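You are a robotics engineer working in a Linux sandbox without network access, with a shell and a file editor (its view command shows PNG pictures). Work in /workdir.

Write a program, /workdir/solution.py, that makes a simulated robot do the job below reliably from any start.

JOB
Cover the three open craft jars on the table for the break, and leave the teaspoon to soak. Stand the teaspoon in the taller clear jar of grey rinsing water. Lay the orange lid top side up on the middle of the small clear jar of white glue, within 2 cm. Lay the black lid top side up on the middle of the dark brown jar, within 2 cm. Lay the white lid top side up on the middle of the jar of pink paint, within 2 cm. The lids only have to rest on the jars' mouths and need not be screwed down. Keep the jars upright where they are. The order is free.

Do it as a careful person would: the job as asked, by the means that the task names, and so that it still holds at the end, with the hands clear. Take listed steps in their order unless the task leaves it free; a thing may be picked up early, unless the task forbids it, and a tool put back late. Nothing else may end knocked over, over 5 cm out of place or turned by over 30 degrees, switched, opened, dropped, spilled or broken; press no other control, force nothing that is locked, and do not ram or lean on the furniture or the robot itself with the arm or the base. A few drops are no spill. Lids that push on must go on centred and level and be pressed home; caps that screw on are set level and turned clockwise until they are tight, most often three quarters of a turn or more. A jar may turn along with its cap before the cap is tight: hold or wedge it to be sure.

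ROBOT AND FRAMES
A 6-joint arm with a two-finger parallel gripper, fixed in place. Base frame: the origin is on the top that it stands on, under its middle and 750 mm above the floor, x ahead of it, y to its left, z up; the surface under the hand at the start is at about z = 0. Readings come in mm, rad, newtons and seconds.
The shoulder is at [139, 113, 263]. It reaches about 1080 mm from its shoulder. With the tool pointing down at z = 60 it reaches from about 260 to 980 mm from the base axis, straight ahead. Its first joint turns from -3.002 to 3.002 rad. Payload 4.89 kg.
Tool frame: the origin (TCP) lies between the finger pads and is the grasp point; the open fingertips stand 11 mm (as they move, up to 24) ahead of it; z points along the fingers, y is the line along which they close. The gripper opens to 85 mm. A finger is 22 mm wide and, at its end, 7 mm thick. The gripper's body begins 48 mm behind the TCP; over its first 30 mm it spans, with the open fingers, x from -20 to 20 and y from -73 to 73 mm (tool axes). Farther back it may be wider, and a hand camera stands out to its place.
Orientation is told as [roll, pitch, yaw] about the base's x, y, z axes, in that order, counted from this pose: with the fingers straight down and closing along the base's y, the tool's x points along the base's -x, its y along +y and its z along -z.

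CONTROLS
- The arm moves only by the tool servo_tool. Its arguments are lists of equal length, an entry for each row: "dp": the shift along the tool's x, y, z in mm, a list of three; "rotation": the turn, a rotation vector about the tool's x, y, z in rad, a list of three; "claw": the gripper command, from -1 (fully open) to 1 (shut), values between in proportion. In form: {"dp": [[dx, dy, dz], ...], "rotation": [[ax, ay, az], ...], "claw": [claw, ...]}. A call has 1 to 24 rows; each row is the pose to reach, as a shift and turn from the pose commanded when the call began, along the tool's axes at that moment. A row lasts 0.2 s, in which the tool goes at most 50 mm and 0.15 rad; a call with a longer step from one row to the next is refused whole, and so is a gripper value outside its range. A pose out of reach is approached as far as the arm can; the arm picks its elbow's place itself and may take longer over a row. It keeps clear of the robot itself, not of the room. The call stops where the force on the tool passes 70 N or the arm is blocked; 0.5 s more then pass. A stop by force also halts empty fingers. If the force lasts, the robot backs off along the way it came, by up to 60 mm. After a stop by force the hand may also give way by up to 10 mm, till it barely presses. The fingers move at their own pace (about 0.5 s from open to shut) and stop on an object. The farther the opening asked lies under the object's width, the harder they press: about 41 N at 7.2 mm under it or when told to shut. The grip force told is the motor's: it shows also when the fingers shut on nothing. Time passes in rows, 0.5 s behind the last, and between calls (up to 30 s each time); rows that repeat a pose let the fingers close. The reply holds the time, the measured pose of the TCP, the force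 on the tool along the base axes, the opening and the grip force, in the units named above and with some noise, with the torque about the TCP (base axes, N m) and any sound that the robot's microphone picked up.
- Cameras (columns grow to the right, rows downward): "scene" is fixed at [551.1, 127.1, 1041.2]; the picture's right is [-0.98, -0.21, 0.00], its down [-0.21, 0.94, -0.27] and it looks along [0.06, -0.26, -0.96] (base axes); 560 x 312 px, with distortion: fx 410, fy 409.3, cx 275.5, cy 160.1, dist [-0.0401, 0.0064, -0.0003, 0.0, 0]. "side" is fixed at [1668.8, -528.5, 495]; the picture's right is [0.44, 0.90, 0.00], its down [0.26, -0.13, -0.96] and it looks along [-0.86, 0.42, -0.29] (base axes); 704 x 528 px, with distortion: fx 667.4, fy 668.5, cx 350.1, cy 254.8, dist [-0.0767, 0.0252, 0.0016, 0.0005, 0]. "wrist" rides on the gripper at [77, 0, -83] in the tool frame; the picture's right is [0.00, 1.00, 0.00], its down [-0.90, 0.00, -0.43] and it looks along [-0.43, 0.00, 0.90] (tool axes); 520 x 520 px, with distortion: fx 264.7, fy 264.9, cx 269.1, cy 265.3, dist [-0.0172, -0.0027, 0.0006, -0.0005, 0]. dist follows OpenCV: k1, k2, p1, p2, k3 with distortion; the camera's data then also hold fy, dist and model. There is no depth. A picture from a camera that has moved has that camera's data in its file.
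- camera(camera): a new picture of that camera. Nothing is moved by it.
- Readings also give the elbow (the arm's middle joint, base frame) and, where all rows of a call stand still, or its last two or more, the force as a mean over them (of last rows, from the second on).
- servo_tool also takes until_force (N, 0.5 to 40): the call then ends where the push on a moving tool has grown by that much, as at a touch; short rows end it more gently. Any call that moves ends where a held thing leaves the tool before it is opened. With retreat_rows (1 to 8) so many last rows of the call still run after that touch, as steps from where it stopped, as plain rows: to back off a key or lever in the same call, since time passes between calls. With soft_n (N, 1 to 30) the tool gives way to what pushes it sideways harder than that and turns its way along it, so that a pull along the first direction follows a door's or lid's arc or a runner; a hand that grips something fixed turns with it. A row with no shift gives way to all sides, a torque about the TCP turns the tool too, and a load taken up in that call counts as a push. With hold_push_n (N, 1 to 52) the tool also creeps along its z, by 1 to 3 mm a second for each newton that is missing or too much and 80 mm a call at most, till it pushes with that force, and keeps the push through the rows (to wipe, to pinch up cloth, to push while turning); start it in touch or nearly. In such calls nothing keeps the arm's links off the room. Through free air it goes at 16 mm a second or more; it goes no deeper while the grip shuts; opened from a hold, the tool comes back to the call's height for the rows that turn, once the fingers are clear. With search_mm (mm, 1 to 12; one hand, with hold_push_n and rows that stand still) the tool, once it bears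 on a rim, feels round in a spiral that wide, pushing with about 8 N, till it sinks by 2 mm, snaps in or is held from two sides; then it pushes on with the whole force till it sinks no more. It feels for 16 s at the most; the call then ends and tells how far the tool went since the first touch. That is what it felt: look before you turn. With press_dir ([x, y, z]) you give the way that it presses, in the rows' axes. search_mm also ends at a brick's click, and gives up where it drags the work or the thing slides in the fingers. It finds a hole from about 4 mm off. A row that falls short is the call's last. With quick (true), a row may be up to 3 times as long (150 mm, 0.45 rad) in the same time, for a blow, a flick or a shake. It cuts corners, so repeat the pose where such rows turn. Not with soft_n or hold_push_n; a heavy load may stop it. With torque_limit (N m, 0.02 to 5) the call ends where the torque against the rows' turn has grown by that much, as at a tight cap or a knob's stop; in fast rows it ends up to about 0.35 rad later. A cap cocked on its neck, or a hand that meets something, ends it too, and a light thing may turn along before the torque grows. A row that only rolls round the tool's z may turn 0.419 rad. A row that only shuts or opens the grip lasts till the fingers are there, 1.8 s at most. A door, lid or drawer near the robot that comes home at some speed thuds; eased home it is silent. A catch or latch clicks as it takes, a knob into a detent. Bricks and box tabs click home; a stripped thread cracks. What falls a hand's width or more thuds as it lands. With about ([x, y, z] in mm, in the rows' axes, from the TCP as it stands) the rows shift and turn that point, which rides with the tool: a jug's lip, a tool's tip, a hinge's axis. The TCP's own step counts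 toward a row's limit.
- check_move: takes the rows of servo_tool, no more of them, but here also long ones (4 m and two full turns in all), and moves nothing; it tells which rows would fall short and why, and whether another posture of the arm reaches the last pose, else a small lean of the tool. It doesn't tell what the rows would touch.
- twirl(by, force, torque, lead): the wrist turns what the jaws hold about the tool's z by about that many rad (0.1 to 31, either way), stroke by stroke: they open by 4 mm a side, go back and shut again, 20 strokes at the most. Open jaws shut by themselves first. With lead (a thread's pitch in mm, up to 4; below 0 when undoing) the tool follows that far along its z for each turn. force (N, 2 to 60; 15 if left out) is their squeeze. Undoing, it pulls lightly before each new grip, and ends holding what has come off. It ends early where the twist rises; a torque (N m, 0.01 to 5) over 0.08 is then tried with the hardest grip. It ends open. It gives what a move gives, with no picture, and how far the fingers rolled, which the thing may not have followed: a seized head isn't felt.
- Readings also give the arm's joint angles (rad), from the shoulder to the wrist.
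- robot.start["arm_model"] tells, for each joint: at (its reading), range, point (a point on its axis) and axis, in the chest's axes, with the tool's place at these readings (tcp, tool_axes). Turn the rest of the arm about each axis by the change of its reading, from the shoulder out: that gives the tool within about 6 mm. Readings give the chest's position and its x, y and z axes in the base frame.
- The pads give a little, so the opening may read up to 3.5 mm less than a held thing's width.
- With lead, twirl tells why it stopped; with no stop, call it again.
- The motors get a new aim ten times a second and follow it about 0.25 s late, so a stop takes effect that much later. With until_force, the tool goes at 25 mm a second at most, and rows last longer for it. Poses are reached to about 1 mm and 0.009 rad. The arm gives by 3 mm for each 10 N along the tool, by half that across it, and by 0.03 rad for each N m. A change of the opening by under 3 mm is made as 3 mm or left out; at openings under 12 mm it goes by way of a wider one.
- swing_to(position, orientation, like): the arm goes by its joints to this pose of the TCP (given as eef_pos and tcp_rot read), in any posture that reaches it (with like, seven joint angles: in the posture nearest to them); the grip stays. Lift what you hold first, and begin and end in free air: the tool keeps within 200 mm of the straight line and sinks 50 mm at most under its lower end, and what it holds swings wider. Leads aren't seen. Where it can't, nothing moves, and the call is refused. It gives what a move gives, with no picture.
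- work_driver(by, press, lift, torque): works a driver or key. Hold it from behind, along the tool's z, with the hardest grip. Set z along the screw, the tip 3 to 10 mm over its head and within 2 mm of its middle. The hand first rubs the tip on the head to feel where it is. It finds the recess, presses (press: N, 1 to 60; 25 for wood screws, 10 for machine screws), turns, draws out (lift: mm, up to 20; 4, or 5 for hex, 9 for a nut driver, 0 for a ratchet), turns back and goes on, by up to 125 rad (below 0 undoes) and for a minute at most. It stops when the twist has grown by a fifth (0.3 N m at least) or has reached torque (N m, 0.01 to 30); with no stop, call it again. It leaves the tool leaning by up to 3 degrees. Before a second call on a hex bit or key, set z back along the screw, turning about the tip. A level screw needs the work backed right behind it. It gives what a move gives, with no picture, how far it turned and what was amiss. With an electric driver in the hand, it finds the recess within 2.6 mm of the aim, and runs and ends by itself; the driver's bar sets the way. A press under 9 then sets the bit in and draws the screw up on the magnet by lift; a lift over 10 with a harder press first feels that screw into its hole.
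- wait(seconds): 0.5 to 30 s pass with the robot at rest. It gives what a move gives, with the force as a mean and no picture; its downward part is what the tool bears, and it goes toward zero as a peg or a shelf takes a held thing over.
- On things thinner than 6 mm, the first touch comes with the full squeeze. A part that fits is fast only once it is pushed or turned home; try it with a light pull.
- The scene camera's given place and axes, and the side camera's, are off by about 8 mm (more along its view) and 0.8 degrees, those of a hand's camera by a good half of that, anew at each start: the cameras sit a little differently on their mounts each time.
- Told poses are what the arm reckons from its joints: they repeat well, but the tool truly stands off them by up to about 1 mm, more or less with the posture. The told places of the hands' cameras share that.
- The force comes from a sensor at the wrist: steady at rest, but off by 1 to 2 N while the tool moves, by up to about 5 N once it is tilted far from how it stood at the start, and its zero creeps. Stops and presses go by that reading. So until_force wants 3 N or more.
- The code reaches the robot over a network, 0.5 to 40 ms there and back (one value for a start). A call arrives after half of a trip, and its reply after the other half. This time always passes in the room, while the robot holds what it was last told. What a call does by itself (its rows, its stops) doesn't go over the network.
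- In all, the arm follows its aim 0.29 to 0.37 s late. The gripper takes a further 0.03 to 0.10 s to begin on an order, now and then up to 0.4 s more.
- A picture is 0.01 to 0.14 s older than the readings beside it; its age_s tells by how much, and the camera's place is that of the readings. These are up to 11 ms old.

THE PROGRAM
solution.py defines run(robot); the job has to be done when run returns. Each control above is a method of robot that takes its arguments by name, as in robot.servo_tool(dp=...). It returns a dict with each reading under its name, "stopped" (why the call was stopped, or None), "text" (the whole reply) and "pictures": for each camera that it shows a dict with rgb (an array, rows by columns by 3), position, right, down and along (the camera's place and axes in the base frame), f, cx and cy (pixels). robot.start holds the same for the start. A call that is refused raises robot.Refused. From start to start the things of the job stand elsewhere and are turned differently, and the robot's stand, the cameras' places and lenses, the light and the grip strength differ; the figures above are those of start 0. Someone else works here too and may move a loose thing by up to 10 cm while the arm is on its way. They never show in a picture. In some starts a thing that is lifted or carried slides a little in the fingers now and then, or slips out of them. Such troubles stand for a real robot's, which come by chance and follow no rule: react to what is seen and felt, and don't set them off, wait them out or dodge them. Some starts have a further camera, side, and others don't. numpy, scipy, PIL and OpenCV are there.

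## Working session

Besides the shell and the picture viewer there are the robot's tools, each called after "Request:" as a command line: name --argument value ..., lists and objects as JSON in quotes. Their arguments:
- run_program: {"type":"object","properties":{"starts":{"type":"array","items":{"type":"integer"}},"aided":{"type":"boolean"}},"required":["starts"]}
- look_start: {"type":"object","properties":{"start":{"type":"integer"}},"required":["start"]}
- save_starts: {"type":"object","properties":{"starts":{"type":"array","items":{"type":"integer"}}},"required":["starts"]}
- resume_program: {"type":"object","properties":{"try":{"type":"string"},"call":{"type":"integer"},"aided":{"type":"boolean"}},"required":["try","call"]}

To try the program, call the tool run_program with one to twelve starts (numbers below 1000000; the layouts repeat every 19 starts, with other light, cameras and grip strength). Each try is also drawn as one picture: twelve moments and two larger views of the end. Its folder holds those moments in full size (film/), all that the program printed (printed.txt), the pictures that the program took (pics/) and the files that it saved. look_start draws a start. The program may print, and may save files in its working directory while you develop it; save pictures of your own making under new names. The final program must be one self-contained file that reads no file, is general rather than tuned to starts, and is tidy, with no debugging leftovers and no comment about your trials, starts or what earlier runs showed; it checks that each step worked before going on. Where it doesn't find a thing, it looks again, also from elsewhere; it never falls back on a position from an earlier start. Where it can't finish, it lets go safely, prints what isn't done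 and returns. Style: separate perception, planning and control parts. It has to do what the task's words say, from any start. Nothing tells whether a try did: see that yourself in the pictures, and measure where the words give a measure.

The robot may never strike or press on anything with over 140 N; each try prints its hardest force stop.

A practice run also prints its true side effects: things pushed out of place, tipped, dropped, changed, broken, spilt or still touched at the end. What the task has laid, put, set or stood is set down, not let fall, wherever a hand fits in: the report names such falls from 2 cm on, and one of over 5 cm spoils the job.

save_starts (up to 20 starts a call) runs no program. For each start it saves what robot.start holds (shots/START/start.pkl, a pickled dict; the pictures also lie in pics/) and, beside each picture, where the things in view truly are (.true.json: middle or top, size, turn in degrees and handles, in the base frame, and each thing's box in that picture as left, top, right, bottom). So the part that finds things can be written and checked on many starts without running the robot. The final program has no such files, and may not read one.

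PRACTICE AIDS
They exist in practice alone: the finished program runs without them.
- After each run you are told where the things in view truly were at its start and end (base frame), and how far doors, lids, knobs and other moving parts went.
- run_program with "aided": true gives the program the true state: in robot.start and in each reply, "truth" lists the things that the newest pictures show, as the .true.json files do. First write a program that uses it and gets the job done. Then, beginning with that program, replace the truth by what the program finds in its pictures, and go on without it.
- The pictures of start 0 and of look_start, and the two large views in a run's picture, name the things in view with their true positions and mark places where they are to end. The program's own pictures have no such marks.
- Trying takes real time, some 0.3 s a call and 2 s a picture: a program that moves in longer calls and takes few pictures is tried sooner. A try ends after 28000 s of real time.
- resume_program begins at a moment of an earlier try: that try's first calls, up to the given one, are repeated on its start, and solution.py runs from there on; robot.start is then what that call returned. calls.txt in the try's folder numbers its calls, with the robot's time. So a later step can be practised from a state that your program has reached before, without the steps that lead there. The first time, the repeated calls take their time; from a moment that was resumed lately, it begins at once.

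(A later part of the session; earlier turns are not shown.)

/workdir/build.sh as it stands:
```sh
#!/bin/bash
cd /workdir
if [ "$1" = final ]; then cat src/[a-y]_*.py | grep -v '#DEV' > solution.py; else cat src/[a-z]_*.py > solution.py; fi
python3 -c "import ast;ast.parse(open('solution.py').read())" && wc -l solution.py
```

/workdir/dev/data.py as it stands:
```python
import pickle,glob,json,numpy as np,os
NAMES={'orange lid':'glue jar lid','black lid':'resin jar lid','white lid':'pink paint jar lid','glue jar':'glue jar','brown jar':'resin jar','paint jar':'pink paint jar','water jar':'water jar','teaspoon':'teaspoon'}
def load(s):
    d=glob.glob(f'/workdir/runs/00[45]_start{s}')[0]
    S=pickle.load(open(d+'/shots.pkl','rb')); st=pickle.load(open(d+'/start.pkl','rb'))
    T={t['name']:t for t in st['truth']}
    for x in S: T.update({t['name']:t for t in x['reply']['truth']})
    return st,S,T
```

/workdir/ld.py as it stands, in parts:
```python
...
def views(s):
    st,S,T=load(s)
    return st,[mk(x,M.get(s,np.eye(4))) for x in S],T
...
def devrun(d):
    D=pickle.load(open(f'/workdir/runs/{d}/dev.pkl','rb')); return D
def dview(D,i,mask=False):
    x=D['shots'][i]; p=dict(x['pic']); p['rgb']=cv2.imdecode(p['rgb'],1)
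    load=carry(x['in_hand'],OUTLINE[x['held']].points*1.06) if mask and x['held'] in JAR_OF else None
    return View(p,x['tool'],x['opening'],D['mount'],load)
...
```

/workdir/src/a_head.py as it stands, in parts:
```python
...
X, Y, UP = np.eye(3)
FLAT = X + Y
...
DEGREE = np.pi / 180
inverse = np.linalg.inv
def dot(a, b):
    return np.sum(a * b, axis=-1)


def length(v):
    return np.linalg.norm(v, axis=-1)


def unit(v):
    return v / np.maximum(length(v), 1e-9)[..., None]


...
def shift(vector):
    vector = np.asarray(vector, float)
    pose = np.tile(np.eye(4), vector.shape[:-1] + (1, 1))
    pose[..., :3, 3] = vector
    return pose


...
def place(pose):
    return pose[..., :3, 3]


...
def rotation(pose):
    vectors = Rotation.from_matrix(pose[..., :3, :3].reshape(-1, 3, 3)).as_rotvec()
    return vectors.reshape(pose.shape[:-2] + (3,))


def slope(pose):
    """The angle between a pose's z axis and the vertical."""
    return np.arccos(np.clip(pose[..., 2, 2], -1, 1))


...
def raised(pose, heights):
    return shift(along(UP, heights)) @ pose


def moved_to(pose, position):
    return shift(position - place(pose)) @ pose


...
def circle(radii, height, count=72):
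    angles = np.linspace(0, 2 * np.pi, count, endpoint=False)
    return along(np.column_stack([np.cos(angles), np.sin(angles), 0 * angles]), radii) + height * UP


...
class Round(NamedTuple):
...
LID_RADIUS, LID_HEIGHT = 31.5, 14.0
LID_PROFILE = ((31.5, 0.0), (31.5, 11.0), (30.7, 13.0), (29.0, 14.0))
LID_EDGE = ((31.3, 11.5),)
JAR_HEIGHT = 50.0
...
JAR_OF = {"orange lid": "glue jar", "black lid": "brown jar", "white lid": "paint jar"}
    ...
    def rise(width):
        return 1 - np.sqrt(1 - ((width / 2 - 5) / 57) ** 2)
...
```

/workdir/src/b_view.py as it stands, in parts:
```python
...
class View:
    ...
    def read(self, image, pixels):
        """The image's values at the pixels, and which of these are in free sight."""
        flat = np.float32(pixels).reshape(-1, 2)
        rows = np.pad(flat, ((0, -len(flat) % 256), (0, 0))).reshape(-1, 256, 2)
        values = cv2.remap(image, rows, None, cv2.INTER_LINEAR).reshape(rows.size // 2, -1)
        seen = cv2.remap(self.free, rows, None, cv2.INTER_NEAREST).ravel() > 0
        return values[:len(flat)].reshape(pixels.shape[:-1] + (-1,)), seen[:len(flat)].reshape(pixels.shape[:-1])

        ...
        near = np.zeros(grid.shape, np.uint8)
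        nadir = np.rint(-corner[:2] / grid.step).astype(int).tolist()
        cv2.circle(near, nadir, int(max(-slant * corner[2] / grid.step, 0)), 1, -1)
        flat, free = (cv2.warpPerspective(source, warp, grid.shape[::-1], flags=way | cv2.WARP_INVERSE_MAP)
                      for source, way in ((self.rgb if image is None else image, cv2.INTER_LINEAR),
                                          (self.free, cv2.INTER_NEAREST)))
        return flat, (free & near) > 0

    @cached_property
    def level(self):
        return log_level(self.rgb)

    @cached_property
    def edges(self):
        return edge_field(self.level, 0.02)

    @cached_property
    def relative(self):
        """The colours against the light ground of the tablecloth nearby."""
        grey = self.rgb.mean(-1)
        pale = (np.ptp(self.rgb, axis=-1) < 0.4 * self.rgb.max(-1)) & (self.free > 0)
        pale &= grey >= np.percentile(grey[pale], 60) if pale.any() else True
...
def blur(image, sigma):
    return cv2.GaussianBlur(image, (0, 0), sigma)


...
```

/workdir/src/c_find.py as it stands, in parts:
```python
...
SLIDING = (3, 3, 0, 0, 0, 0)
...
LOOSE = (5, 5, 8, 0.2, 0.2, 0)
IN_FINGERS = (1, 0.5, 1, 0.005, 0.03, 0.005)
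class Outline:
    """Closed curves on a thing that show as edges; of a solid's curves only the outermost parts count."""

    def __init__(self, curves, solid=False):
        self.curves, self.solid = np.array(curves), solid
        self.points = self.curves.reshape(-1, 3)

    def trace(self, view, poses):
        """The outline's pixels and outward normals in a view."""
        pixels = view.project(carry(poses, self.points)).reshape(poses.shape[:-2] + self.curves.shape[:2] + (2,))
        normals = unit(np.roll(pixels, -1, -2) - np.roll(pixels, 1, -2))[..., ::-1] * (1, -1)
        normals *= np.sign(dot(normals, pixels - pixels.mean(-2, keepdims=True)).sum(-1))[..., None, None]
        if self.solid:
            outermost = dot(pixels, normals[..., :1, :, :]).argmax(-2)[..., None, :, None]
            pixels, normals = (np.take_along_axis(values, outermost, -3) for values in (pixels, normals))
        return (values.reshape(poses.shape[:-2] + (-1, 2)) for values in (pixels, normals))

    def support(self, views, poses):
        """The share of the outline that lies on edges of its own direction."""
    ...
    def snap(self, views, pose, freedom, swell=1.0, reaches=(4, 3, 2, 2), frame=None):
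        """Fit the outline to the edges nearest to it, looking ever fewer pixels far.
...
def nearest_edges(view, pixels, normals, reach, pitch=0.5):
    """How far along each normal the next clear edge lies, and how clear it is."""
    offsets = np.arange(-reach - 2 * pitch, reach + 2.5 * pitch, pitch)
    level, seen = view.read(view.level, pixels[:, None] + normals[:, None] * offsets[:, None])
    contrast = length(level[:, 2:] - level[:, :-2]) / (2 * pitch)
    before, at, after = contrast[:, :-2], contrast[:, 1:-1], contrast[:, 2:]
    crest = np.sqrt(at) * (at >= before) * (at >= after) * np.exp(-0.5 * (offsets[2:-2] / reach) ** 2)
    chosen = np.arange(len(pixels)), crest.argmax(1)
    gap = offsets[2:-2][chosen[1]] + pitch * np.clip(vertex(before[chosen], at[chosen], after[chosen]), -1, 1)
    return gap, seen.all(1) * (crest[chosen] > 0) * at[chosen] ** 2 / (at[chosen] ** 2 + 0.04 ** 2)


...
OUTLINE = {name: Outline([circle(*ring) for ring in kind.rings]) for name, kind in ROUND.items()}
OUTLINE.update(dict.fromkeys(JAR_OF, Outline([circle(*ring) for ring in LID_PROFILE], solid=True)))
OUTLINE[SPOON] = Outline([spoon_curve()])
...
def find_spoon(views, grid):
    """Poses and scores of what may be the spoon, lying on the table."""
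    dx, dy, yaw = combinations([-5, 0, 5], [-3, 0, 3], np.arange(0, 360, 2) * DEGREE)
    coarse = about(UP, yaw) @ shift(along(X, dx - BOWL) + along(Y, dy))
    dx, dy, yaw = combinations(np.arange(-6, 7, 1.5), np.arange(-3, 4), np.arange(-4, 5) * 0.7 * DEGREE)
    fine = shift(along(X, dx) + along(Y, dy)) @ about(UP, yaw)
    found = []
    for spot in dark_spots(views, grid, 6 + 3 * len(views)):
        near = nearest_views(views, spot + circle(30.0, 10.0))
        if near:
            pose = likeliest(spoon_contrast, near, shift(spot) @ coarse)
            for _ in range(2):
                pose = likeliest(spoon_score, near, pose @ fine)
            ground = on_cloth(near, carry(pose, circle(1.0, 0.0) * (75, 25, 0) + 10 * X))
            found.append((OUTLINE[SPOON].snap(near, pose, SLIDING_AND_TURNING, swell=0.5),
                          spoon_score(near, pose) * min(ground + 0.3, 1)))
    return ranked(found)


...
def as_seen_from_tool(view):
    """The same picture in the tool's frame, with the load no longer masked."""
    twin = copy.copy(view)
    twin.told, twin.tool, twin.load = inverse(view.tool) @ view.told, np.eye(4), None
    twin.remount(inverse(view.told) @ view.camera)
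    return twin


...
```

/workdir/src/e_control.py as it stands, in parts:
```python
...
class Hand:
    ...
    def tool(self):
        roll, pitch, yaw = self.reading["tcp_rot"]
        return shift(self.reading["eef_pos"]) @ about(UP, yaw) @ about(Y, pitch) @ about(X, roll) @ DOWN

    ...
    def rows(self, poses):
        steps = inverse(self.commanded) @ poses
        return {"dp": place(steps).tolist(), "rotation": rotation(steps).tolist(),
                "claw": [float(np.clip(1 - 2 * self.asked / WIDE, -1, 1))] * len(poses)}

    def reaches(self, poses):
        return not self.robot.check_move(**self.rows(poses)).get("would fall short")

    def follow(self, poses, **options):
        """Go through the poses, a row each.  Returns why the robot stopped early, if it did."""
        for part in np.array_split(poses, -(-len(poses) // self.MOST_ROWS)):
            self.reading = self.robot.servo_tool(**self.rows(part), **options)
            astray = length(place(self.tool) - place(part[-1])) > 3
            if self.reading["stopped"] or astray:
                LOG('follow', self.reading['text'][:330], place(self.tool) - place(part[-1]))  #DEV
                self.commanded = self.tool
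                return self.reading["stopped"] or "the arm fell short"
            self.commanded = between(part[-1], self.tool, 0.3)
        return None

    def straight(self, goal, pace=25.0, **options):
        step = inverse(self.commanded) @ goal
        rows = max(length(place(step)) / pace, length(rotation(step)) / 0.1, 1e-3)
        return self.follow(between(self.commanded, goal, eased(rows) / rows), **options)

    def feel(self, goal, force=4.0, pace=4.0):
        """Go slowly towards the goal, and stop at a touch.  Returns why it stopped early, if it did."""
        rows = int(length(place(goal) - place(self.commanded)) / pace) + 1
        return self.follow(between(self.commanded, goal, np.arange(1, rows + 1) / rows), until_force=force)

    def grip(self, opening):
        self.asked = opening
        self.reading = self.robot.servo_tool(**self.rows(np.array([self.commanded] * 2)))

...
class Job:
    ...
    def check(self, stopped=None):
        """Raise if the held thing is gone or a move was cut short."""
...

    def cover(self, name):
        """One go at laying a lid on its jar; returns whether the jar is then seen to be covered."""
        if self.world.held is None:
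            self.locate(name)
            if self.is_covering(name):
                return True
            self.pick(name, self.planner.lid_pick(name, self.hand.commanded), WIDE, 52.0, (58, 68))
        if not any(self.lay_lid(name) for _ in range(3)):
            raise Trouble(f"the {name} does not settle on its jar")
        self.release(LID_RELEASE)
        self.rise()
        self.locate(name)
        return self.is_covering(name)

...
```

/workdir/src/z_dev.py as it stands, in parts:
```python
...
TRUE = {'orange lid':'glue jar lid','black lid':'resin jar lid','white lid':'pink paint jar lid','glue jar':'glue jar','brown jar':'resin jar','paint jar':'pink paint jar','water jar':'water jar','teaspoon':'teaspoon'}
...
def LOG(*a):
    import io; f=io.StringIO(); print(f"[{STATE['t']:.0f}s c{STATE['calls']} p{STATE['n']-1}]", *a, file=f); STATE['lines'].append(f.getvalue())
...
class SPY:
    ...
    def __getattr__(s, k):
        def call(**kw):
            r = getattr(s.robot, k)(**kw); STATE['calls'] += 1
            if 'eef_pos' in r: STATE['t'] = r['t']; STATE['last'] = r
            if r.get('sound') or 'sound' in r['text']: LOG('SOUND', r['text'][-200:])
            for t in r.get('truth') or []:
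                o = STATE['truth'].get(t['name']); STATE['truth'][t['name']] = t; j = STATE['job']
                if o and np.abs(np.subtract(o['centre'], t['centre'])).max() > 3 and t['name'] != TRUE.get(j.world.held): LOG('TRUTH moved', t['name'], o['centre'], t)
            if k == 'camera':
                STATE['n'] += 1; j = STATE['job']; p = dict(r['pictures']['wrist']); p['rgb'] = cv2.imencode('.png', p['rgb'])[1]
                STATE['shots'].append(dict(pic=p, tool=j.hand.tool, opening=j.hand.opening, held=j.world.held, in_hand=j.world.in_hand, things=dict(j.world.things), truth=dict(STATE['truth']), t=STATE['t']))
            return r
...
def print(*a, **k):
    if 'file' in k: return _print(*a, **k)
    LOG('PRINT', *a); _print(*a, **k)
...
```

View /workdir/view/s.png

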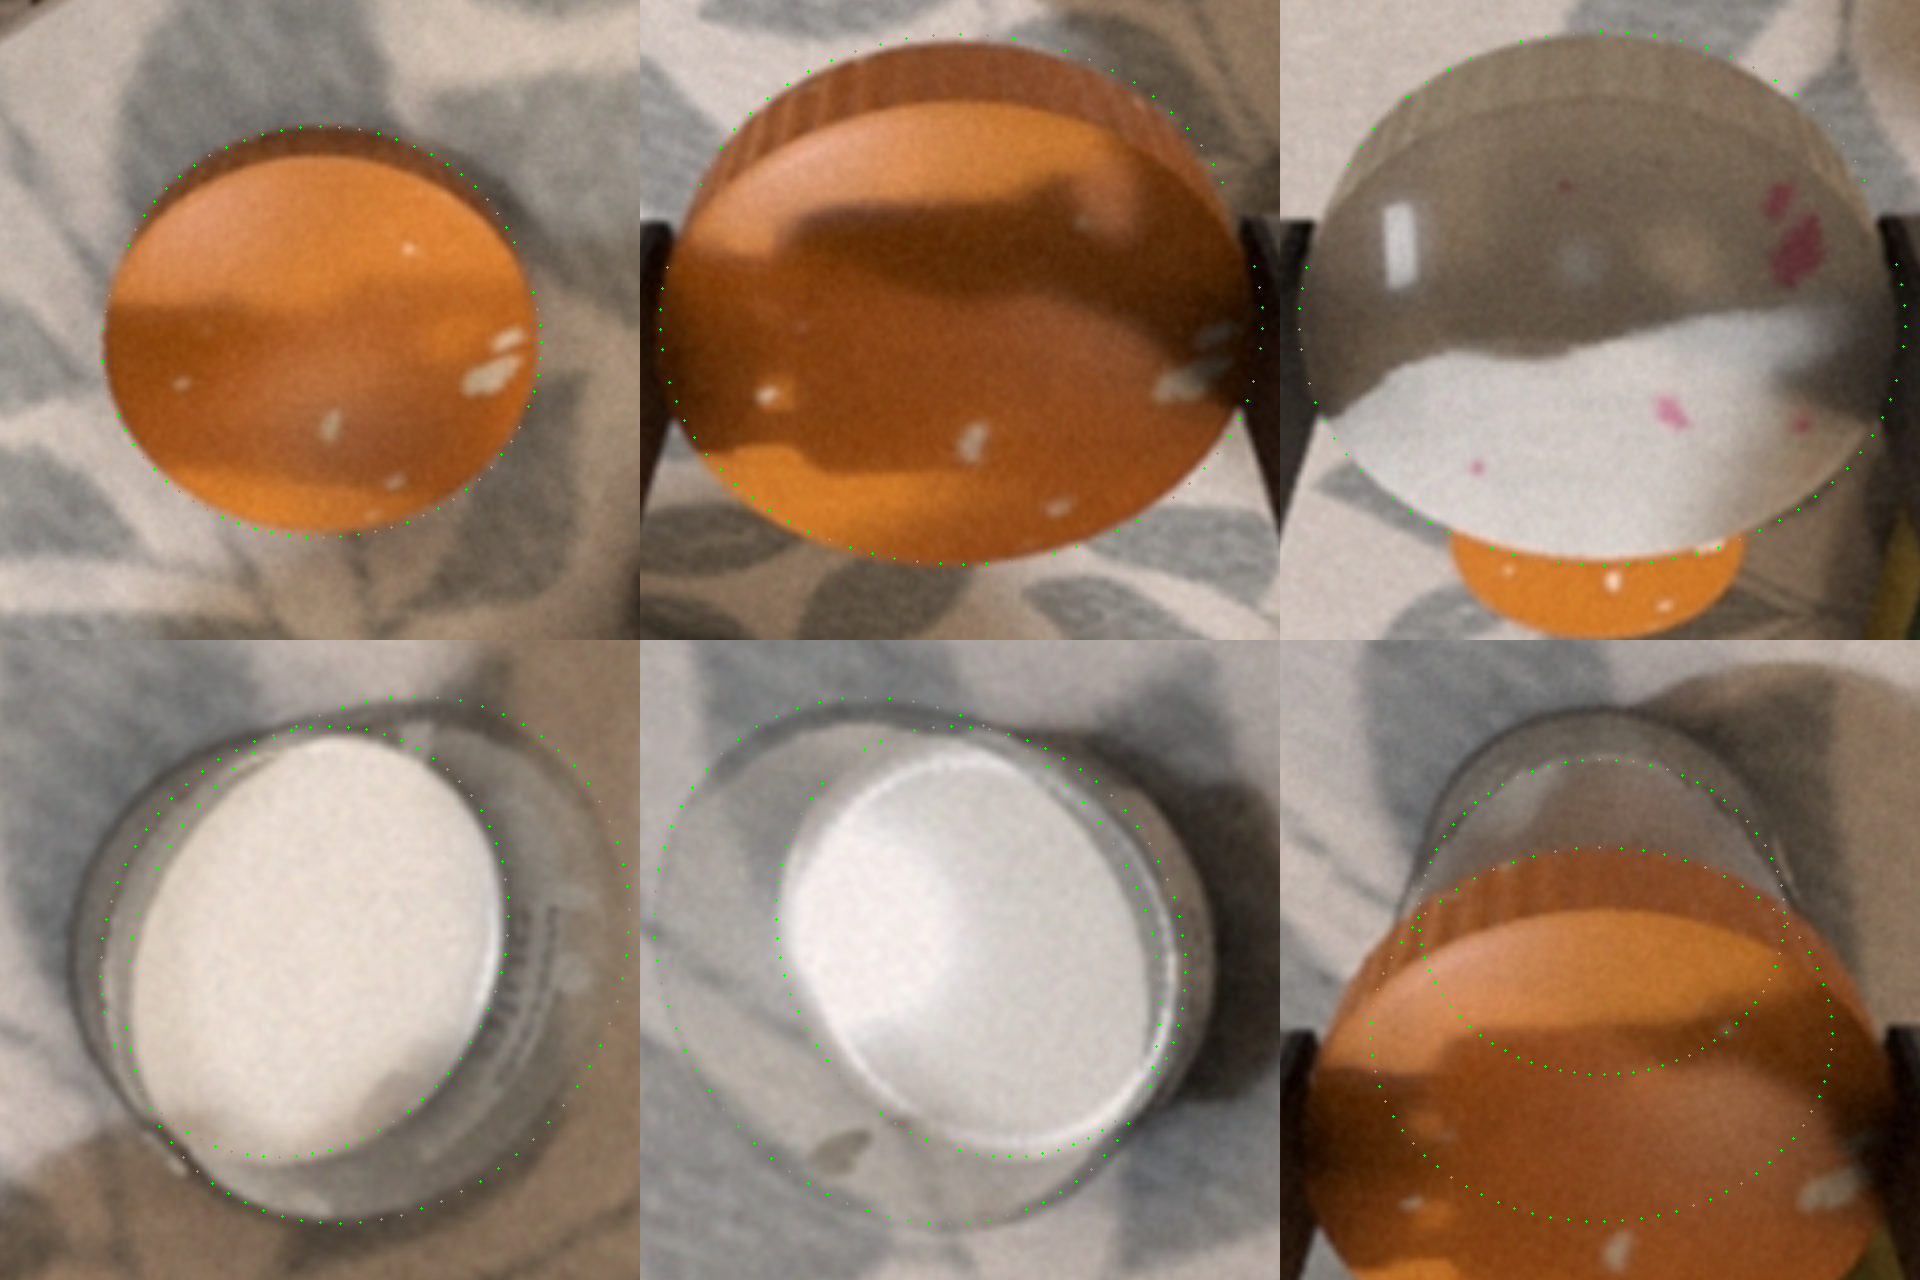

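```bash
cd /workdir; python3 - <<'EOF'
p='src/c_find.py'; s=open(p).read()
s=s.replace('''    level, seen = view.read(view.level, pixels[:, None] + normals[:, None] * offsets[:, None])
    contrast = length(level[:, 2:] - level[:, :-2]) / (2 * pitch)
''','''    colour, seen = view.read(view.smooth, pixels[:, None] + normals[:, None] * offsets[:, None])
    contrast = length(colour[:, 2:] - colour[:, :-2]) / (2 * pitch) / (colour.mean((1, 2))[:, None] + 0.08)
''')
open(p,'w').write(s)
p='src/b_view.py'; s=open(p).read()
s=s.replace('''    @cached_property
    def level(self):''','''    @cached_property
    def smooth(self):
        return blur(self.rgb, 0.8)

    @cached_property
    def level(self):''')
open(p,'w').write(s)
EOF
cat > t9.py <<'EOF'
from ld import *
D=devrun('006_start0'); S=D['shots']
def gaps(v,o,p):
    px,n=o.trace(v,p); g,w=nearest_edges(v,px,n,2.5); d=length(place(p)-place(v.camera))/v.lens[0,0]
    ray=unit((place(p)-place(v.camera))*FLAT); az=np.arctan2(*circle(1.,0.)[:,1::-1].T)-np.arctan2(*ray[1::-1])
    k=np.rint(np.abs((az+np.pi)%(2*np.pi)-np.pi)/(np.pi/4)).astype(int)
    return np.array([np.median(g[(k==i)&(w>.5)])*d if ((k==i)&(w>.5)).any() else np.nan for i in range(5)])
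for prof in ([(31.5,0),(31.5,11.5)],[(31.3,0),(31.3,11.5)],[(31.5,0),(31.5,10.5)]):
  o=Outline([circle(*r) for r in prof],True); print(prof)
  for n in JAR_OF:
    h=[i for i,s in enumerate(S) if s['held']==n][0]; V=[dview(D,i) for i in (h-3,h-2,h-1)]
    p=o.snap(V,S[h-1]['things'][n],SLIDING); q=o.snap(V,p,LOOSE,swell=.2)
    print(n,[gaps(v,o,p) for v in V],place(q)-place(p),round(slope(q)/DEGREE,1))
  G={n:[] for n in JAR_OF}
  for s in range(19,38,2):
    st,V,T=views(s)
    for v in V:
        for n in JAR_OF:
            if v.tag==NAMES[n]: p=o.snap([v],shift(np.array(T[v.tag]['centre'])*FLAT),SLIDING); G[n].append(np.nanmean(gaps(v,o,p)))
  print({n:np.round(g,2) for n,g in G.items()})
EOF
python3 t9.py
```

```text
[(31.5, 0), (31.5, 11.5)]
orange lid [array([-0.24, -0.28, -0.59, -0.78, -0.66]), array([-0.65, -0.59, -0.71, -1.06, -0.4 ]), array([-0.44, -0.52, -0.54, -0.19,  0.03])] [-0.04 -0.14 -0.56] 0.6
black lid [array([-0.43, -0.57, -0.72, -0.5 , -0.53]), array([-0.22, -0.24, -0.53, -0.69, -0.7 ]), array([-0.3 , -0.35, -0.56, -0.32, -0.15])] [-0.03 -0.03 -0.1 ] 0.5
white lid [array([-0.44, -0.51, -0.58, -1.31,  2.11]), array([-0.43, -0.56, -0.58, -1.61,  1.8 ]), array([-0.6 , -0.54, -0.44,  0.  ,  1.06])] [ 0.02 -0.   -0.37] 0.4
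{'orange lid': array([-0.27, -0.29, -0.31, -0.31, -0.35, -0.42, -0.32, -0.31, -0.25, -0.32]), 'black lid': array([-0.34, -0.35, -0.32, -0.34, -0.34, -0.32, -0.26, -0.16, -0.34, -0.44]), 'white lid': array([-0.36, -0.26, -0.39, -0.39, -0.38, -0.41, -0.38, -0.36, -0.32, -0.47])}
[(31.3, 0), (31.3, 11.5)]
orange lid [array([ 0.06, -0.1 , -0.4 , -0.47, -0.33]), array([-0.4 , -0.39, -0.43, -1.38, -0.13]), array([-0.24, -0.3 , -0.3 ,  0.03,  0.24])] [-0.04 -0.09 -0.45] 0.6
black lid [array([-0.27, -0.31, -0.43, -0.31, -0.37]), array([-0.04, -0.01, -0.32, -0.45, -0.5 ]), array([-0.08, -0.17, -0.32, -0.15, -0.01])] [-0.01 -0.02  0.01] 0.5
white lid [array([-0.14, -0.31, -0.34, -1.08,  2.09]), array([-0.18, -0.3 , -0.27, -1.5 ,  2.09]), array([-0.41, -0.35, -0.23,  0.22, -0.12])] [ 0.05  0.   -0.05] 0.8
{'orange lid': array([-0.03, -0.04, -0.07, -0.05, -0.1 , -0.16, -0.06, -0.08, -0.01, -0.08]), 'black lid': array([-0.1 , -0.11, -0.11, -0.09, -0.09, -0.08, -0.03,  0.07, -0.08, -0.2 ]), 'white lid': array([-0.13, -0.02, -0.14, -0.15, -0.13, -0.14, -0.13, -0.12, -0.09, -0.24])}
[(31.5, 0), (31.5, 10.5)]
orange lid [array([ 0.2 ,  0.09, -0.41, -0.53, -0.45]), array([-0.14, -0.15, -0.57, -1.11, -0.47]), array([ 0.16, -0.04, -0.27,  0.01,  0.26])] [0.03 0.07 0.26] 1.0
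black lid [array([-0.04, -0.13, -0.49, -0.38, -0.45]), array([ 0.28,  0.3 , -0.25, -0.59, -0.59]), array([ 0.27,  0.06, -0.21, -0.26, -0.02])] [0.13 0.03 0.67] 0.8
white lid [array([ 0.11,  0.01, -0.43, -1.33,  1.87]), array([ 0.04, -0.07, -0.38, -1.69,  1.84]), array([ 0.01,  0.01, -0.17,  0.01, -0.15])] [0.11 0.03 0.72] 0.6
{'orange lid': array([-0.07, -0.09, -0.15, -0.1 , -0.14, -0.2 , -0.11, -0.15, -0.05, -0.13]), 'black lid': array([-0.13, -0.16, -0.16, -0.13, -0.14, -0.14, -0.08,  0.03, -0.15, -0.23]), 'white lid': array([-0.2 , -0.05, -0.21, -0.21, -0.17, -0.18, -0.17, -0.15, -0.13, -0.29])}
```

```bash
cd /workdir; python3 - <<'EOF'
p='src/a_head.py'; s=open(p).read()
s=s.replace('''LID_PROFILE = ((31.5, 0.0), (31.5, 11.0), (30.7, 13.0), (29.0, 14.0))
LID_EDGE = ((31.3, 11.5),)''','''LID_EDGE = ((31.2, 11.5),)''')
open(p,'w').write(s)
p='src/c_find.py'; s=open(p).read()
s=s.replace('''    """Closed curves on a thing that show as edges; of a solid's curves only the outermost parts count."""''','''    """Closed curves on a thing that show as edges; those of a solid hide each other, save for the first."""''')
s=s.replace('''            outermost = dot(pixels, normals[..., :1, :, :]).argmax(-2)[..., None, :, None]
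            pixels, normals = (np.take_along_axis(values, outermost, -3) for values in (pixels, normals))
''','''            hidden = dot(pixels - pixels[..., :1, :, :], normals)[..., None] < 0
            pixels, normals = (np.where(hidden, values[..., :1, :, :], values) for values in (pixels, normals))
''')
s=s.replace("Outline([circle(*ring) for ring in LID_PROFILE], solid=True)","Outline([circle(*LID_EDGE[0]), circle(LID_EDGE[0][0], 0.0)], solid=True)")
open(p,'w').write(s)
p='src/e_control.py'; s=open(p).read()
s=s.replace('''        return not self.robot.check_move(**self.rows(poses)).get("would fall short")
''','''        reply = self.robot.check_move(**self.rows(poses))
        if reply.get("would fall short"): LOG('check_move', len(poses), reply['text'][:300])  #DEV
        return not reply.get("would fall short")
''')
s=s.replace('''LOG('follow', self.reading['text'][:330], place(self.tool) - place(part[-1]))  #DEV''','''if 'by as much as was asked' not in str(self.reading['stopped']): LOG('follow', self.reading['stopped'], place(self.tool) - place(part[-1]))  #DEV''')
s=s.replace('''    def grip(self, opening):''','''    def wrench(self, pose):
        """Force and torque about the TCP, in N and N mm, while the tool is told to stand at this pose."""
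        self.follow(np.array([pose] * 3))
        return np.array([self.reading["wrist_force"], np.multiply(self.reading["wrist_torque"], 1000)])

    def grip(self, opening):''')
a=s.index("        for _ in range(2):\n            touched = hand.feel(raised(seated"); b=s.index("    def cover(")
s=s[:a]+'''        free = hand.wrench(raised(seated, 11))
        for _ in range(6):
            touched = hand.feel(raised(seated, -4), pace=2.5)
            self.check()
            LOG('SEAT', name, bool(touched), place(hand.tool) - place(seated))  #DEV
            if not touched:
                break
            if hand.tool[2, 3] < seated[2, 3] + 2.5:
                return True
            force, torque = hand.wrench(raised(hand.commanded, -1)) - free
            LOG('   wrench', force, torque, np.cross(UP, torque) / max(force[2], 0.1))  #DEV
            if force[2] > 1:
                seated = shift(1.2 * unit(np.cross(UP, torque))) @ seated
                hand.straight(raised(hand.commanded, 3))
                hand.straight(moved_to(seated, place(seated) * FLAT + hand.commanded[2, 3] * UP))
        self.rise()
        return False

'''+s[b:]
open(p,'w').write(s)
p='src/z_dev.py'; s=open(p).read()
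s=s.replace("if o and np.abs(","if o and t['name'] in TRUE.values() and np.abs(")
open(p,'w').write(s)
EOF
./build.sh
```

```text
1412 solution.py
```

Request:
run_program --starts '[0,2,3]' --aided true

```text
start 0: the program ran to its end; ended at 177 s after 195 calls; force stops 0; side effects: none; picture: runs/007_start0/film.png
truly, at the start (base frame, mm): teaspoon middle [921.0, 55.0, 7.0], turned -77.0 degrees; water jar middle [638.0, -237.0, 40.0], turned -169.0 degrees; glue jar lid middle [670.0, 70.0, 7.0], turned 90.0 degrees; glue jar middle [471.0, -61.0, 25.0], turned 20.0 degrees; resin jar lid middle [510.0, 70.0, 7.0], turned 90.0 degrees; resin jar middle [710.0, -26.0, 25.0], turned -23.0 degrees; pink paint jar lid middle [800.0, 80.0, 7.0], turned 90.0 degrees; pink paint jar middle [650.0, -119.0, 25.0], turned 18.0 degrees; sponge middle [390.0, -175.0, 16.0]; sequin sachet middle [337.0, -328.0, 10.0], turned 87.0 degrees; stopper middle [305.0, -322.0, 10.0], turned -147.0 degrees; steel dish middle [321.0, -342.0, 6.0], turned 90.0 degrees; glitter tube middle [313.0, -343.0, 8.0], turned -147.0 degrees; foam brush middle [229.0, -307.0, 13.0], turned 106.0 degrees; plywood plaque middle [610.0, -379.0, 3.0], turned 90.0 degrees; foam brush middle [201.0, -326.0, 15.0], turned 94.0 degrees
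truly, at the end (base frame, mm): teaspoon middle [921.0, 55.0, 7.0], turned -77.0 degrees; water jar middle [638.0, -237.0, 40.0], turned -169.0 degrees; glue jar lid middle [472.0, -61.0, 50.0], turned 65.0 degrees; glue jar middle [472.0, -61.0, 25.0], turned 19.0 degrees; resin jar lid middle [710.0, -26.0, 50.0], turned 90.0 degrees; resin jar middle [710.0, -26.0, 25.0], turned -23.0 degrees; pink paint jar lid middle [649.0, -118.0, 50.0], turned 79.0 degrees; pink paint jar middle [649.0, -118.0, 25.0], turned 18.0 degrees; ink pad middle [965.0, -209.0, 8.0], turned -180.0 degrees; rubber stamp middle [850.0, -275.0, 39.0], turned -180.0 degrees
truly, parts that move: wheel plate turns from 0 (shut) to 360 (open) degrees: -0 at the start, -0 to -0 on the way, -0 at the end; punch lever turns from 0 (shut) to 18 (open) degrees: -0 at the start, -0 to -0 on the way, -0 at the end; glue trigger slides from 0 (shut) to 10 (open) mm: -0 at the start, -0 to -0 on the way, -0 at the end; hot glue stick slides from 0 (shut) to 40 (open) mm: 0 at the start, 0 to 0 on the way, 0 at the end
teaspoon: no way to grasp the teaspoon
teaspoon: no way to grasp the teaspoon
teaspoon: no way to grasp the teaspoon
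teaspoon: no way to grasp the teaspoon
teaspoon: no way to grasp the teaspoon
teaspoon: no way to grasp the teaspoon

start 2: the program ran to its end; ended at 181 s after 193 calls; force stops 0; side effects: none; picture: runs/007_start2/film.png
truly, at the start (base frame, mm): teaspoon middle [971.0, -15.0, 7.0], turned -59.0 degrees; water jar middle [505.0, -266.0, 40.0], turned 177.0 degrees; glue jar lid middle [670.0, 70.0, 7.0], turned 90.0 degrees; glue jar middle [507.0, -51.0, 25.0], turned 24.0 degrees; resin jar lid middle [510.0, 70.0, 7.0], turned 90.0 degrees; resin jar middle [611.0, -69.0, 25.0], turned -174.0 degrees; pink paint jar lid middle [800.0, 80.0, 7.0], turned 90.0 degrees; pink paint jar middle [394.0, 42.0, 25.0], turned -31.0 degrees; sponge middle [390.0, -175.0, 16.0]; sequin sachet middle [337.0, -328.0, 10.0], turned 87.0 degrees; stopper middle [305.0, -322.0, 10.0], turned -147.0 degrees; glitter tube middle [313.0, -344.0, 8.0], turned -147.0 degrees; steel dish middle [321.0, -342.0, 6.0], turned 90.0 degrees; foam brush middle [229.0, -307.0, 13.0], turned 106.0 degrees; plywood plaque middle [610.0, -379.0, 3.0], turned 90.0 degrees; foam brush middle [201.0, -326.0, 15.0], turned 94.0 degrees
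truly, at the end (base frame, mm): teaspoon middle [971.0, -15.0, 7.0], turned -59.0 degrees; water jar middle [505.0, -266.0, 40.0], turned 177.0 degrees; glue jar lid middle [506.0, -51.0, 50.0], turned 80.0 degrees; glue jar middle [506.0, -51.0, 25.0], turned 24.0 degrees; resin jar lid middle [611.0, -69.0, 50.0], turned 89.0 degrees; resin jar middle [611.0, -69.0, 25.0], turned -175.0 degrees; pink paint jar lid middle [394.0, 42.0, 50.0], turned -180.0 degrees; pink paint jar middle [394.0, 42.0, 25.0], turned -31.0 degrees; ink pad middle [965.0, -210.0, 8.0], turned 180.0 degrees; rubber stamp middle [850.0, -275.0, 39.0], turned 180.0 degrees; gift card middle [980.0, -370.0, 0.0], turned -180.0 degrees; mount card middle [865.0, -380.0, 1.0], turned 174.0 degrees
truly, parts that move: wheel plate turns from 0 (shut) to 360 (open) degrees: -0 at the start, -0 to -0 on the way, -0 at the end; punch lever turns from 0 (shut) to 18 (open) degrees: -0 at the start, -0 to -0 on the way, -0 at the end; glue trigger slides from 0 (shut) to 10 (open) mm: -0 at the start, -0 to -0 on the way, -0 at the end; glue gun power key slides from 0 (shut) to 3 (open) mm: -0 at the start, -0 to -0 on the way, -0 at the end
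teaspoon: no way to grasp the teaspoon
teaspoon: no way to grasp the teaspoon
teaspoon: no way to grasp the teaspoon
teaspoon: no way to grasp the teaspoon
teaspoon: no way to grasp the teaspoon
teaspoon: no way to grasp the teaspoon

start 3: the program ran to its end; ended at 174 s after 189 calls; force stops 0; side effects: none; picture: runs/007_start3/film.png
truly, at the start (base frame, mm): teaspoon middle [644.0, -622.0, 7.0], turned -155.0 degrees; water jar middle [351.0, -561.0, 40.0], turned -148.0 degrees; glue jar lid middle [523.0, -424.0, 7.0], turned 45.0 degrees; glue jar middle [287.0, -400.0, 25.0], turned 0.0 degrees; resin jar lid middle [410.0, -311.0, 7.0], turned 45.0 degrees; resin jar middle [469.0, -487.0, 25.0], turned -128.0 degrees; pink paint jar lid middle [622.0, -509.0, 7.0], turned 45.0 degrees; pink paint jar middle [220.0, -271.0, 25.0], turned -34.0 degrees; sponge middle [152.0, -400.0, 16.0]
truly, at the end (base frame, mm): teaspoon middle [644.0, -622.0, 7.0], turned -155.0 degrees; water jar middle [351.0, -561.0, 40.0], turned -148.0 degrees; glue jar lid middle [287.0, -401.0, 50.0], turned 8.0 degrees; glue jar middle [287.0, -401.0, 25.0], turned 0.0 degrees; resin jar lid middle [469.0, -487.0, 50.0], turned 54.0 degrees; resin jar middle [469.0, -487.0, 25.0], turned -128.0 degrees; pink paint jar lid middle [220.0, -271.0, 50.0], turned 130.0 degrees; pink paint jar middle [220.0, -271.0, 25.0], turned -34.0 degrees; ink pad middle [534.0, -831.0, 8.0], turned 135.0 degrees; rubber stamp middle [407.0, -795.0, 39.0], turned 135.0 degrees; mount card middle [343.0, -880.0, 1.0], turned 129.0 degrees; mount card middle [286.0, -831.0, 1.0], turned 135.0 degrees; plywood plaque middle [223.0, -760.0, 3.0], turned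 45.0 degrees; gift card middle [431.0, -955.0, 0.0], turned 135.0 degrees
truly, parts that move: punch lever turns from 0 (shut) to 18 (open) degrees: -0 at the start, -0 to -0 on the way, -0 at the end
teaspoon: no way to grasp the teaspoon
teaspoon: no way to grasp the teaspoon
teaspoon: no way to grasp the teaspoon
teaspoon: no way to grasp the teaspoon
teaspoon: no way to grasp the teaspoon
teaspoon: no way to grasp the teaspoon
```

```bash
cd /workdir; for s in 0 2 3; do grep "SEAT\|wrench\|follow\|in hand" runs/007_start$s/log.txt | cut -c1-200;  grep check_move runs/007_start$s/log.txt | head -2; done
```

```text
[64s c52 p15] in hand change [ 0.1 -0.5 -1.5] [1.  0.2 0. ]
[67s c56 p16] in hand change [ 0.2  0.1 -0.2] [ 0.3 -0.1  0. ]
[70s c58 p16] SEAT orange lid True [ 0.  -0.   6.5]
[71s c59 p16]    wrench [-0.3  0.3 -0.1] [-30. -60.  10.] [ 600. -300.    0.]
[72s c60 p16] SEAT orange lid True [ 0.3 -0.3  1.1]
[97s c85 p23] in hand change [ 0.1 -0.5 -0.5] [ 0.   0.2 -0. ]
[101s c89 p24] in hand change [-0.4 -0.   0.2] [ 0.1 -0.1 -0. ]
[104s c91 p24] SEAT black lid True [-0.3  0.   0.3]
[130s c116 p31] in hand change [ 0.2 -0.4 -1. ] [ 0.3  0.4 -0. ]
[133s c120 p32] in hand change [-0.3  0.3 -0. ] [ 0.1 -0.1 -0. ]
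[136s c122 p32] SEAT white lid True [0.1 0.2 0.9]
[150s c136 p36] check_move 12 would fall short: row 8, 9, 10, 11, 12 (row 8: joint 6 at its end (1 is at the shoulder); short by 6.0 mm and 2.077 rad; another posture of the arm reaches the last pose)
[150s c137 p36] check_move 12 would fall short: row 8, 9, 10, 11, 12 (row 8: joint 6 at its end (1 is at the shoulder); short by 7.0 mm and 2.077 rad; another posture of the arm reaches the last pose)
[64s c52 p15] in hand change [ 0.5 -0.3 -2.4] [ 0.6  0.5 -0. ]
[67s c56 p16] in hand change [-0.2  0.2  0.2] [ 0.2 -0.3 -0. ]
[70s c58 p16] SEAT orange lid True [ 0.3 -0.1  1.9]
[96s c83 p23] in hand change [ 0.1 -0.3 -1.6] [ 0.3  0.5 -0. ]
[99s c87 p24] in hand change [-0.1  0.3  0.2] [ 0.1 -0.  -0. ]
[102s c89 p24] SEAT black lid True [-0.2 -0.3  1.4]
[130s c114 p31] in hand change [ 0.2  0.7 -2.2] [ 0.   0.8 -0. ]
[133s c118 p32] in hand change [-0.3  0.1  0.7] [ 0.1 -0.4 -0. ]
[137s c120 p32] SEAT white lid True [0.2 0.  1.6]
[153s c134 p36] check_move 14 would fall short: row 8, 9, 10, 11, 12, 13, 14 (row 8: joint 6 at its end (1 is at the shoulder); short by 6.0 mm and 2.513 rad; another posture of the arm reaches the last pose)
[153s c135 p36] check_move 14 would fall short: row 8, 9, 10, 11, 12, 13, 14 (row 8: joint 6 at its end (1 is at the shoulder); short by 6.0 mm and 2.443 rad; another posture of the arm reaches the last pose)
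[63s c52 p15] in hand change [ 0.7 -0.2 -2.1] [-0.4  0.5  0. ]
[66s c56 p16] in hand change [ 0.4  0.  -0.3] [-0.1 -0.1  0. ]
[68s c58 p16] SEAT orange lid True [-0.2 -0.1  8.8]
[70s c59 p16]    wrench [-0.5  0.   0. ] [  0. -80. -10.] [800.   0.  -0.]
[71s c60 p16] SEAT orange lid True [-0.  -0.3  2.1]
[95s c85 p23] in hand change [ 0.5 -0.4 -8.1] [-0.1  2.2  0. ]
[98s c89 p24] in hand change [ 0.5  0.  -0.2] [-0.   0.3  0. ]
[102s c91 p24] SEAT black lid True [ 0.3 -0.1  0.8]
[127s c116 p31] in hand change [ 1.1 -0.3 -1.7] [-0.3  0.6  0. ]
[131s c120 p32] in hand change [-0.1  0.4 -0.1] [-0.2 -0.1  0. ]
[134s c122 p32] SEAT white lid True [ 0.2 -0.1  1.8]
[149s c136 p36] check_move 14 would fall short: row 10, 11, 12, 13, 14 (row 10: joint 6 at its end (1 is at the shoulder); short by 7.0 mm and 2.094 rad; another posture of the arm reaches the last pose)
[149s c137 p36] check_move 14 would fall short: row 10, 11, 12, 13, 14 (row 10: joint 6 at its end (1 is at the shoulder); short by 6.0 mm and 2.094 rad; another posture of the arm reaches the last pose)
```

```bash
cd /workdir; python3 - <<'EOF'
p='src/e_control.py'; s=open(p).read()
s=s.replace('''        steps = inverse(self.commanded) @ poses
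        return {"dp": place(steps).tolist(), "rotation": rotation(steps).tolist(),
''','''        steps = inverse(self.commanded) @ poses
        turns = rotation(steps)
        for before, now in zip(turns, turns[1:]):
            if length(now - before) > np.pi:    # keep turning the same way past half a turn
                now -= 2 * np.pi * unit(now)
        return {"dp": place(steps).tolist(), "rotation": turns.tolist(),
''')
open(p,'w').write(s)
EOF
cat > t9.py <<'EOF'
from ld import *
data=[]
for d in ('006_start0','007_start0','007_start2','007_start3'):
    D=devrun(d); S=D['shots']
    for n in JAR_OF:
        h=[i for i,s in enumerate(S) if s['held']==n][0]
        if (d,n)==('007_start3','black lid'): continue
        data.append((n,[as_seen_from_tool(dview(D,i)) for i in (h,h+1)],S[h]['in_hand'],[dview(D,i) for i in (h-3,h-2)],S[h-1]['things'][n]))
for prof in ([(31.2,11.5),(31.2,0)],[(31.2,12),(31.2,0)],[(31.1,12.3),(31.4,0)],[(31.3,12),(31.4,0)],[(31.2,12.5),(31.5,0)]):
  o=Outline([circle(*r) for r in prof],True); R=[]
  for n,V,e,W,p in data:
    q=e
    for _ in range(2): q=o.snap(V,q,IN_FINGERS,swell=.2,frame=moved_to(np.eye(4),place(q)))
    w=o.snap(W,p,LOOSE,swell=.2)
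    R.append(np.r_[place(q)-place(e),rotation(q@inverse(e))[1]/DEGREE,o.support(V,q),w[2,3],slope(w)/DEGREE,o.support(W,w)])
  print(prof,np.mean(R,0),np.std(R,0))
print(np.array(R))
EOF
python3 t9.py; ./build.sh
```

```text
[(31.2, 11.5), (31.2, 0)] [ 0.12 -0.33 -1.18  0.3   0.83  0.5   0.88  0.91] [0.38 0.36 0.62 0.16 0.08 0.39 1.02 0.02]
[(31.2, 12), (31.2, 0)] [-0.11 -0.33 -0.48  0.17  0.83  0.01  0.75  0.91] [0.36 0.36 0.58 0.11 0.08 0.39 0.84 0.02]
[(31.1, 12.3), (31.4, 0)] [-0.61 -0.32  0.25 -0.43  0.83 -0.1   0.7   0.9 ] [0.34 0.36 0.57 0.17 0.08 0.43 0.78 0.03]
[(31.3, 12), (31.4, 0)] [-0.52 -0.33 -0.05  0.04  0.83 -0.01  1.01  0.9 ] [0.35 0.36 0.57 0.12 0.08 0.4  1.28 0.03]
[(31.2, 12.5), (31.5, 0)] [-0.94 -0.32  0.8  -0.48  0.83 -0.36  0.89  0.9 ] [0.34 0.37 0.54 0.18 0.09 0.43 0.99 0.03]
[[-1.42 -0.61  1.27 -0.74  0.91 -0.55  0.4   0.92]
 [-1.23 -0.59  1.54 -0.29  0.86 -0.38  2.64  0.91]
 [-1.05 -0.58  1.42 -0.57  0.84 -0.9   0.15  0.85]
 [-1.1  -0.46  0.58 -0.58  0.91 -0.94  0.19  0.92]
 [-0.92 -0.55  1.42 -0.39  0.84 -0.12  2.47  0.89]
 [-1.06 -0.46  1.1  -0.53  0.78 -0.93  0.44  0.84]
 [-0.8  -0.21 -0.04 -0.54  0.9   0.04  0.08  0.93]
 [-0.88 -0.32  0.37 -0.21  0.87  0.03  2.37  0.93]
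 [-1.08  0.76  0.16 -0.22  0.7   0.    0.43  0.87]
 [-0.75 -0.3   0.42 -0.74  0.9   0.36  0.2   0.92]
 [-0.03 -0.25  0.55 -0.42  0.64 -0.52  0.38  0.86]]
1416 solution.py
```

```bash
cd /workdir; sed -i 's/^LID_EDGE = .*/LID_EDGE = ((31.2, 12.0),)/' src/a_head.py; ./build.sh
cat > lg.sh <<'EOF'
#!/bin/bash
# lg.sh RUNPREFIX pattern
for d in /workdir/runs/$1*; do echo "== $(basename $d)"; grep -E "$2" $d/log.txt | cut -c1-${3:-220}; done
EOF
chmod +x lg.sh
```

```text
1416 solution.py
```

Request:
run_program --starts '[0,1]' --aided true

```text
start 0: the program ran to its end; ended at 230 s after 198 calls; force stops 0; side effects: none; picture: runs/008_start0/film.png
truly, at the start (base frame, mm): teaspoon middle [921.0, 55.0, 7.0], turned -77.0 degrees; water jar middle [638.0, -237.0, 40.0], turned -169.0 degrees; glue jar lid middle [670.0, 70.0, 7.0], turned 90.0 degrees; glue jar middle [471.0, -61.0, 25.0], turned 20.0 degrees; resin jar lid middle [510.0, 70.0, 7.0], turned 90.0 degrees; resin jar middle [710.0, -26.0, 25.0], turned -23.0 degrees; pink paint jar lid middle [800.0, 80.0, 7.0], turned 90.0 degrees; pink paint jar middle [650.0, -119.0, 25.0], turned 18.0 degrees; sponge middle [390.0, -175.0, 16.0]; sequin sachet middle [337.0, -328.0, 10.0], turned 87.0 degrees; stopper middle [305.0, -322.0, 10.0], turned -147.0 degrees; steel dish middle [321.0, -342.0, 6.0], turned 90.0 degrees; glitter tube middle [313.0, -343.0, 8.0], turned -147.0 degrees; foam brush middle [229.0, -307.0, 13.0], turned 106.0 degrees; plywood plaque middle [610.0, -379.0, 3.0], turned 90.0 degrees; foam brush middle [201.0, -326.0, 15.0], turned 94.0 degrees
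truly, at the end (base frame, mm): teaspoon middle [647.0, -228.0, 59.0], turned -136.0 degrees; water jar middle [638.0, -237.0, 40.0], turned -169.0 degrees; glue jar lid middle [471.0, -61.0, 50.0], turned 60.0 degrees; glue jar middle [471.0, -61.0, 25.0], turned 20.0 degrees; resin jar lid middle [711.0, -25.0, 50.0], turned 91.0 degrees; resin jar middle [711.0, -25.0, 25.0], turned -23.0 degrees; pink paint jar lid middle [650.0, -120.0, 50.0], turned 80.0 degrees; pink paint jar middle [649.0, -120.0, 25.0], turned 18.0 degrees; rubber stamp middle [850.0, -275.0, 39.0], turned -180.0 degrees; plywood plaque middle [695.0, -379.0, 3.0], turned 90.0 degrees; mount card middle [790.0, -385.0, 1.0], turned -180.0 degrees; plywood plaque middle [610.0, -379.0, 3.0], turned 90.0 degrees; mount card middle [865.0, -380.0, 1.0], turned 174.0 degrees; ink pad middle [965.0, -209.0, 8.0], turned -180.0 degrees; punch lever middle [770.0, -545.0, 69.0], turned to -0.0 degrees (shut 0.0, open 18.0); gift card middle [980.0, -370.0, 0.0], turned -180.0 degrees
truly, parts that move: wheel plate turns from 0 (shut) to 360 (open) degrees: -0 at the start, -0 to -0 on the way, -0 at the end; punch lever turns from 0 (shut) to 18 (open) degrees: -0 at the start, -0 to -0 on the way, -0 at the end; glue trigger slides from 0 (shut) to 10 (open) mm: -0 at the start, -0 to -0 on the way, -0 at the end; hot glue stick slides from 0 (shut) to 40 (open) mm: 0 at the start, 0 to 0 on the way, 0 at the end

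start 1: the program ran to its end; ended at 226 s after 184 calls; force stops 0; side effects: none; picture: runs/008_start1/film.png
truly, at the start (base frame, mm): teaspoon middle [974.0, 33.0, 7.0], turned -13.0 degrees; water jar middle [531.0, -276.0, 40.0], turned -74.0 degrees; glue jar lid middle [670.0, 70.0, 7.0], turned 90.0 degrees; glue jar middle [415.0, 16.0, 25.0], turned -171.0 degrees; resin jar lid middle [510.0, 70.0, 7.0], turned 90.0 degrees; resin jar middle [823.0, -49.0, 25.0], turned 119.0 degrees; pink paint jar lid middle [800.0, 80.0, 7.0], turned 90.0 degrees; pink paint jar middle [524.0, -40.0, 25.0], turned -130.0 degrees
truly, at the end (base frame, mm): teaspoon middle [519.0, -280.0, 59.0], turned 28.0 degrees; water jar middle [531.0, -276.0, 40.0], turned -74.0 degrees; glue jar lid middle [416.0, 16.0, 50.0], turned 166.0 degrees; glue jar middle [416.0, 16.0, 25.0], turned -171.0 degrees; resin jar lid middle [822.0, -49.0, 50.0], turned 79.0 degrees; resin jar middle [822.0, -49.0, 25.0], turned 119.0 degrees; pink paint jar lid middle [525.0, -41.0, 50.0], turned 79.0 degrees; pink paint jar middle [525.0, -41.0, 25.0], turned -131.0 degrees; big clay pot middle [580.0, -535.0, 86.0], turned 90.0 degrees; plywood plaque middle [610.0, -379.0, 3.0], turned 90.0 degrees; wheel plate middle [580.0, -535.0, 44.0], turned to -0.0 degrees (shut 0.0, open 360.0); sequin sachet middle [337.0, -328.0, 10.0], turned 87.0 degrees; empty mini pot middle [405.0, -530.0, 20.0], turned 90.0 degrees; steel dish middle [321.0, -342.0, 6.0], turned 90.0 degrees; painting wheel middle [580.0, -535.0, 17.0], turned 90.0 degrees; plywood plaque middle [695.0, -379.0, 3.0], turned 90.0 degrees
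truly, parts that move: wheel plate turns from 0 (shut) to 360 (open) degrees: -0 at the start, -0 to -0 on the way, -0 at the end; glue trigger slides from 0 (shut) to 10 (open) mm: -0 at the start, -0 to -0 on the way, -0 at the end; punch lever turns from 0 (shut) to 18 (open) degrees: -0 at the start, -0 to -0 on the way, -0 at the end; punch pin slides from 0 (shut) to 7 (open) mm: -0 at the start, -0 to -0 on the way, -0 at the end
```

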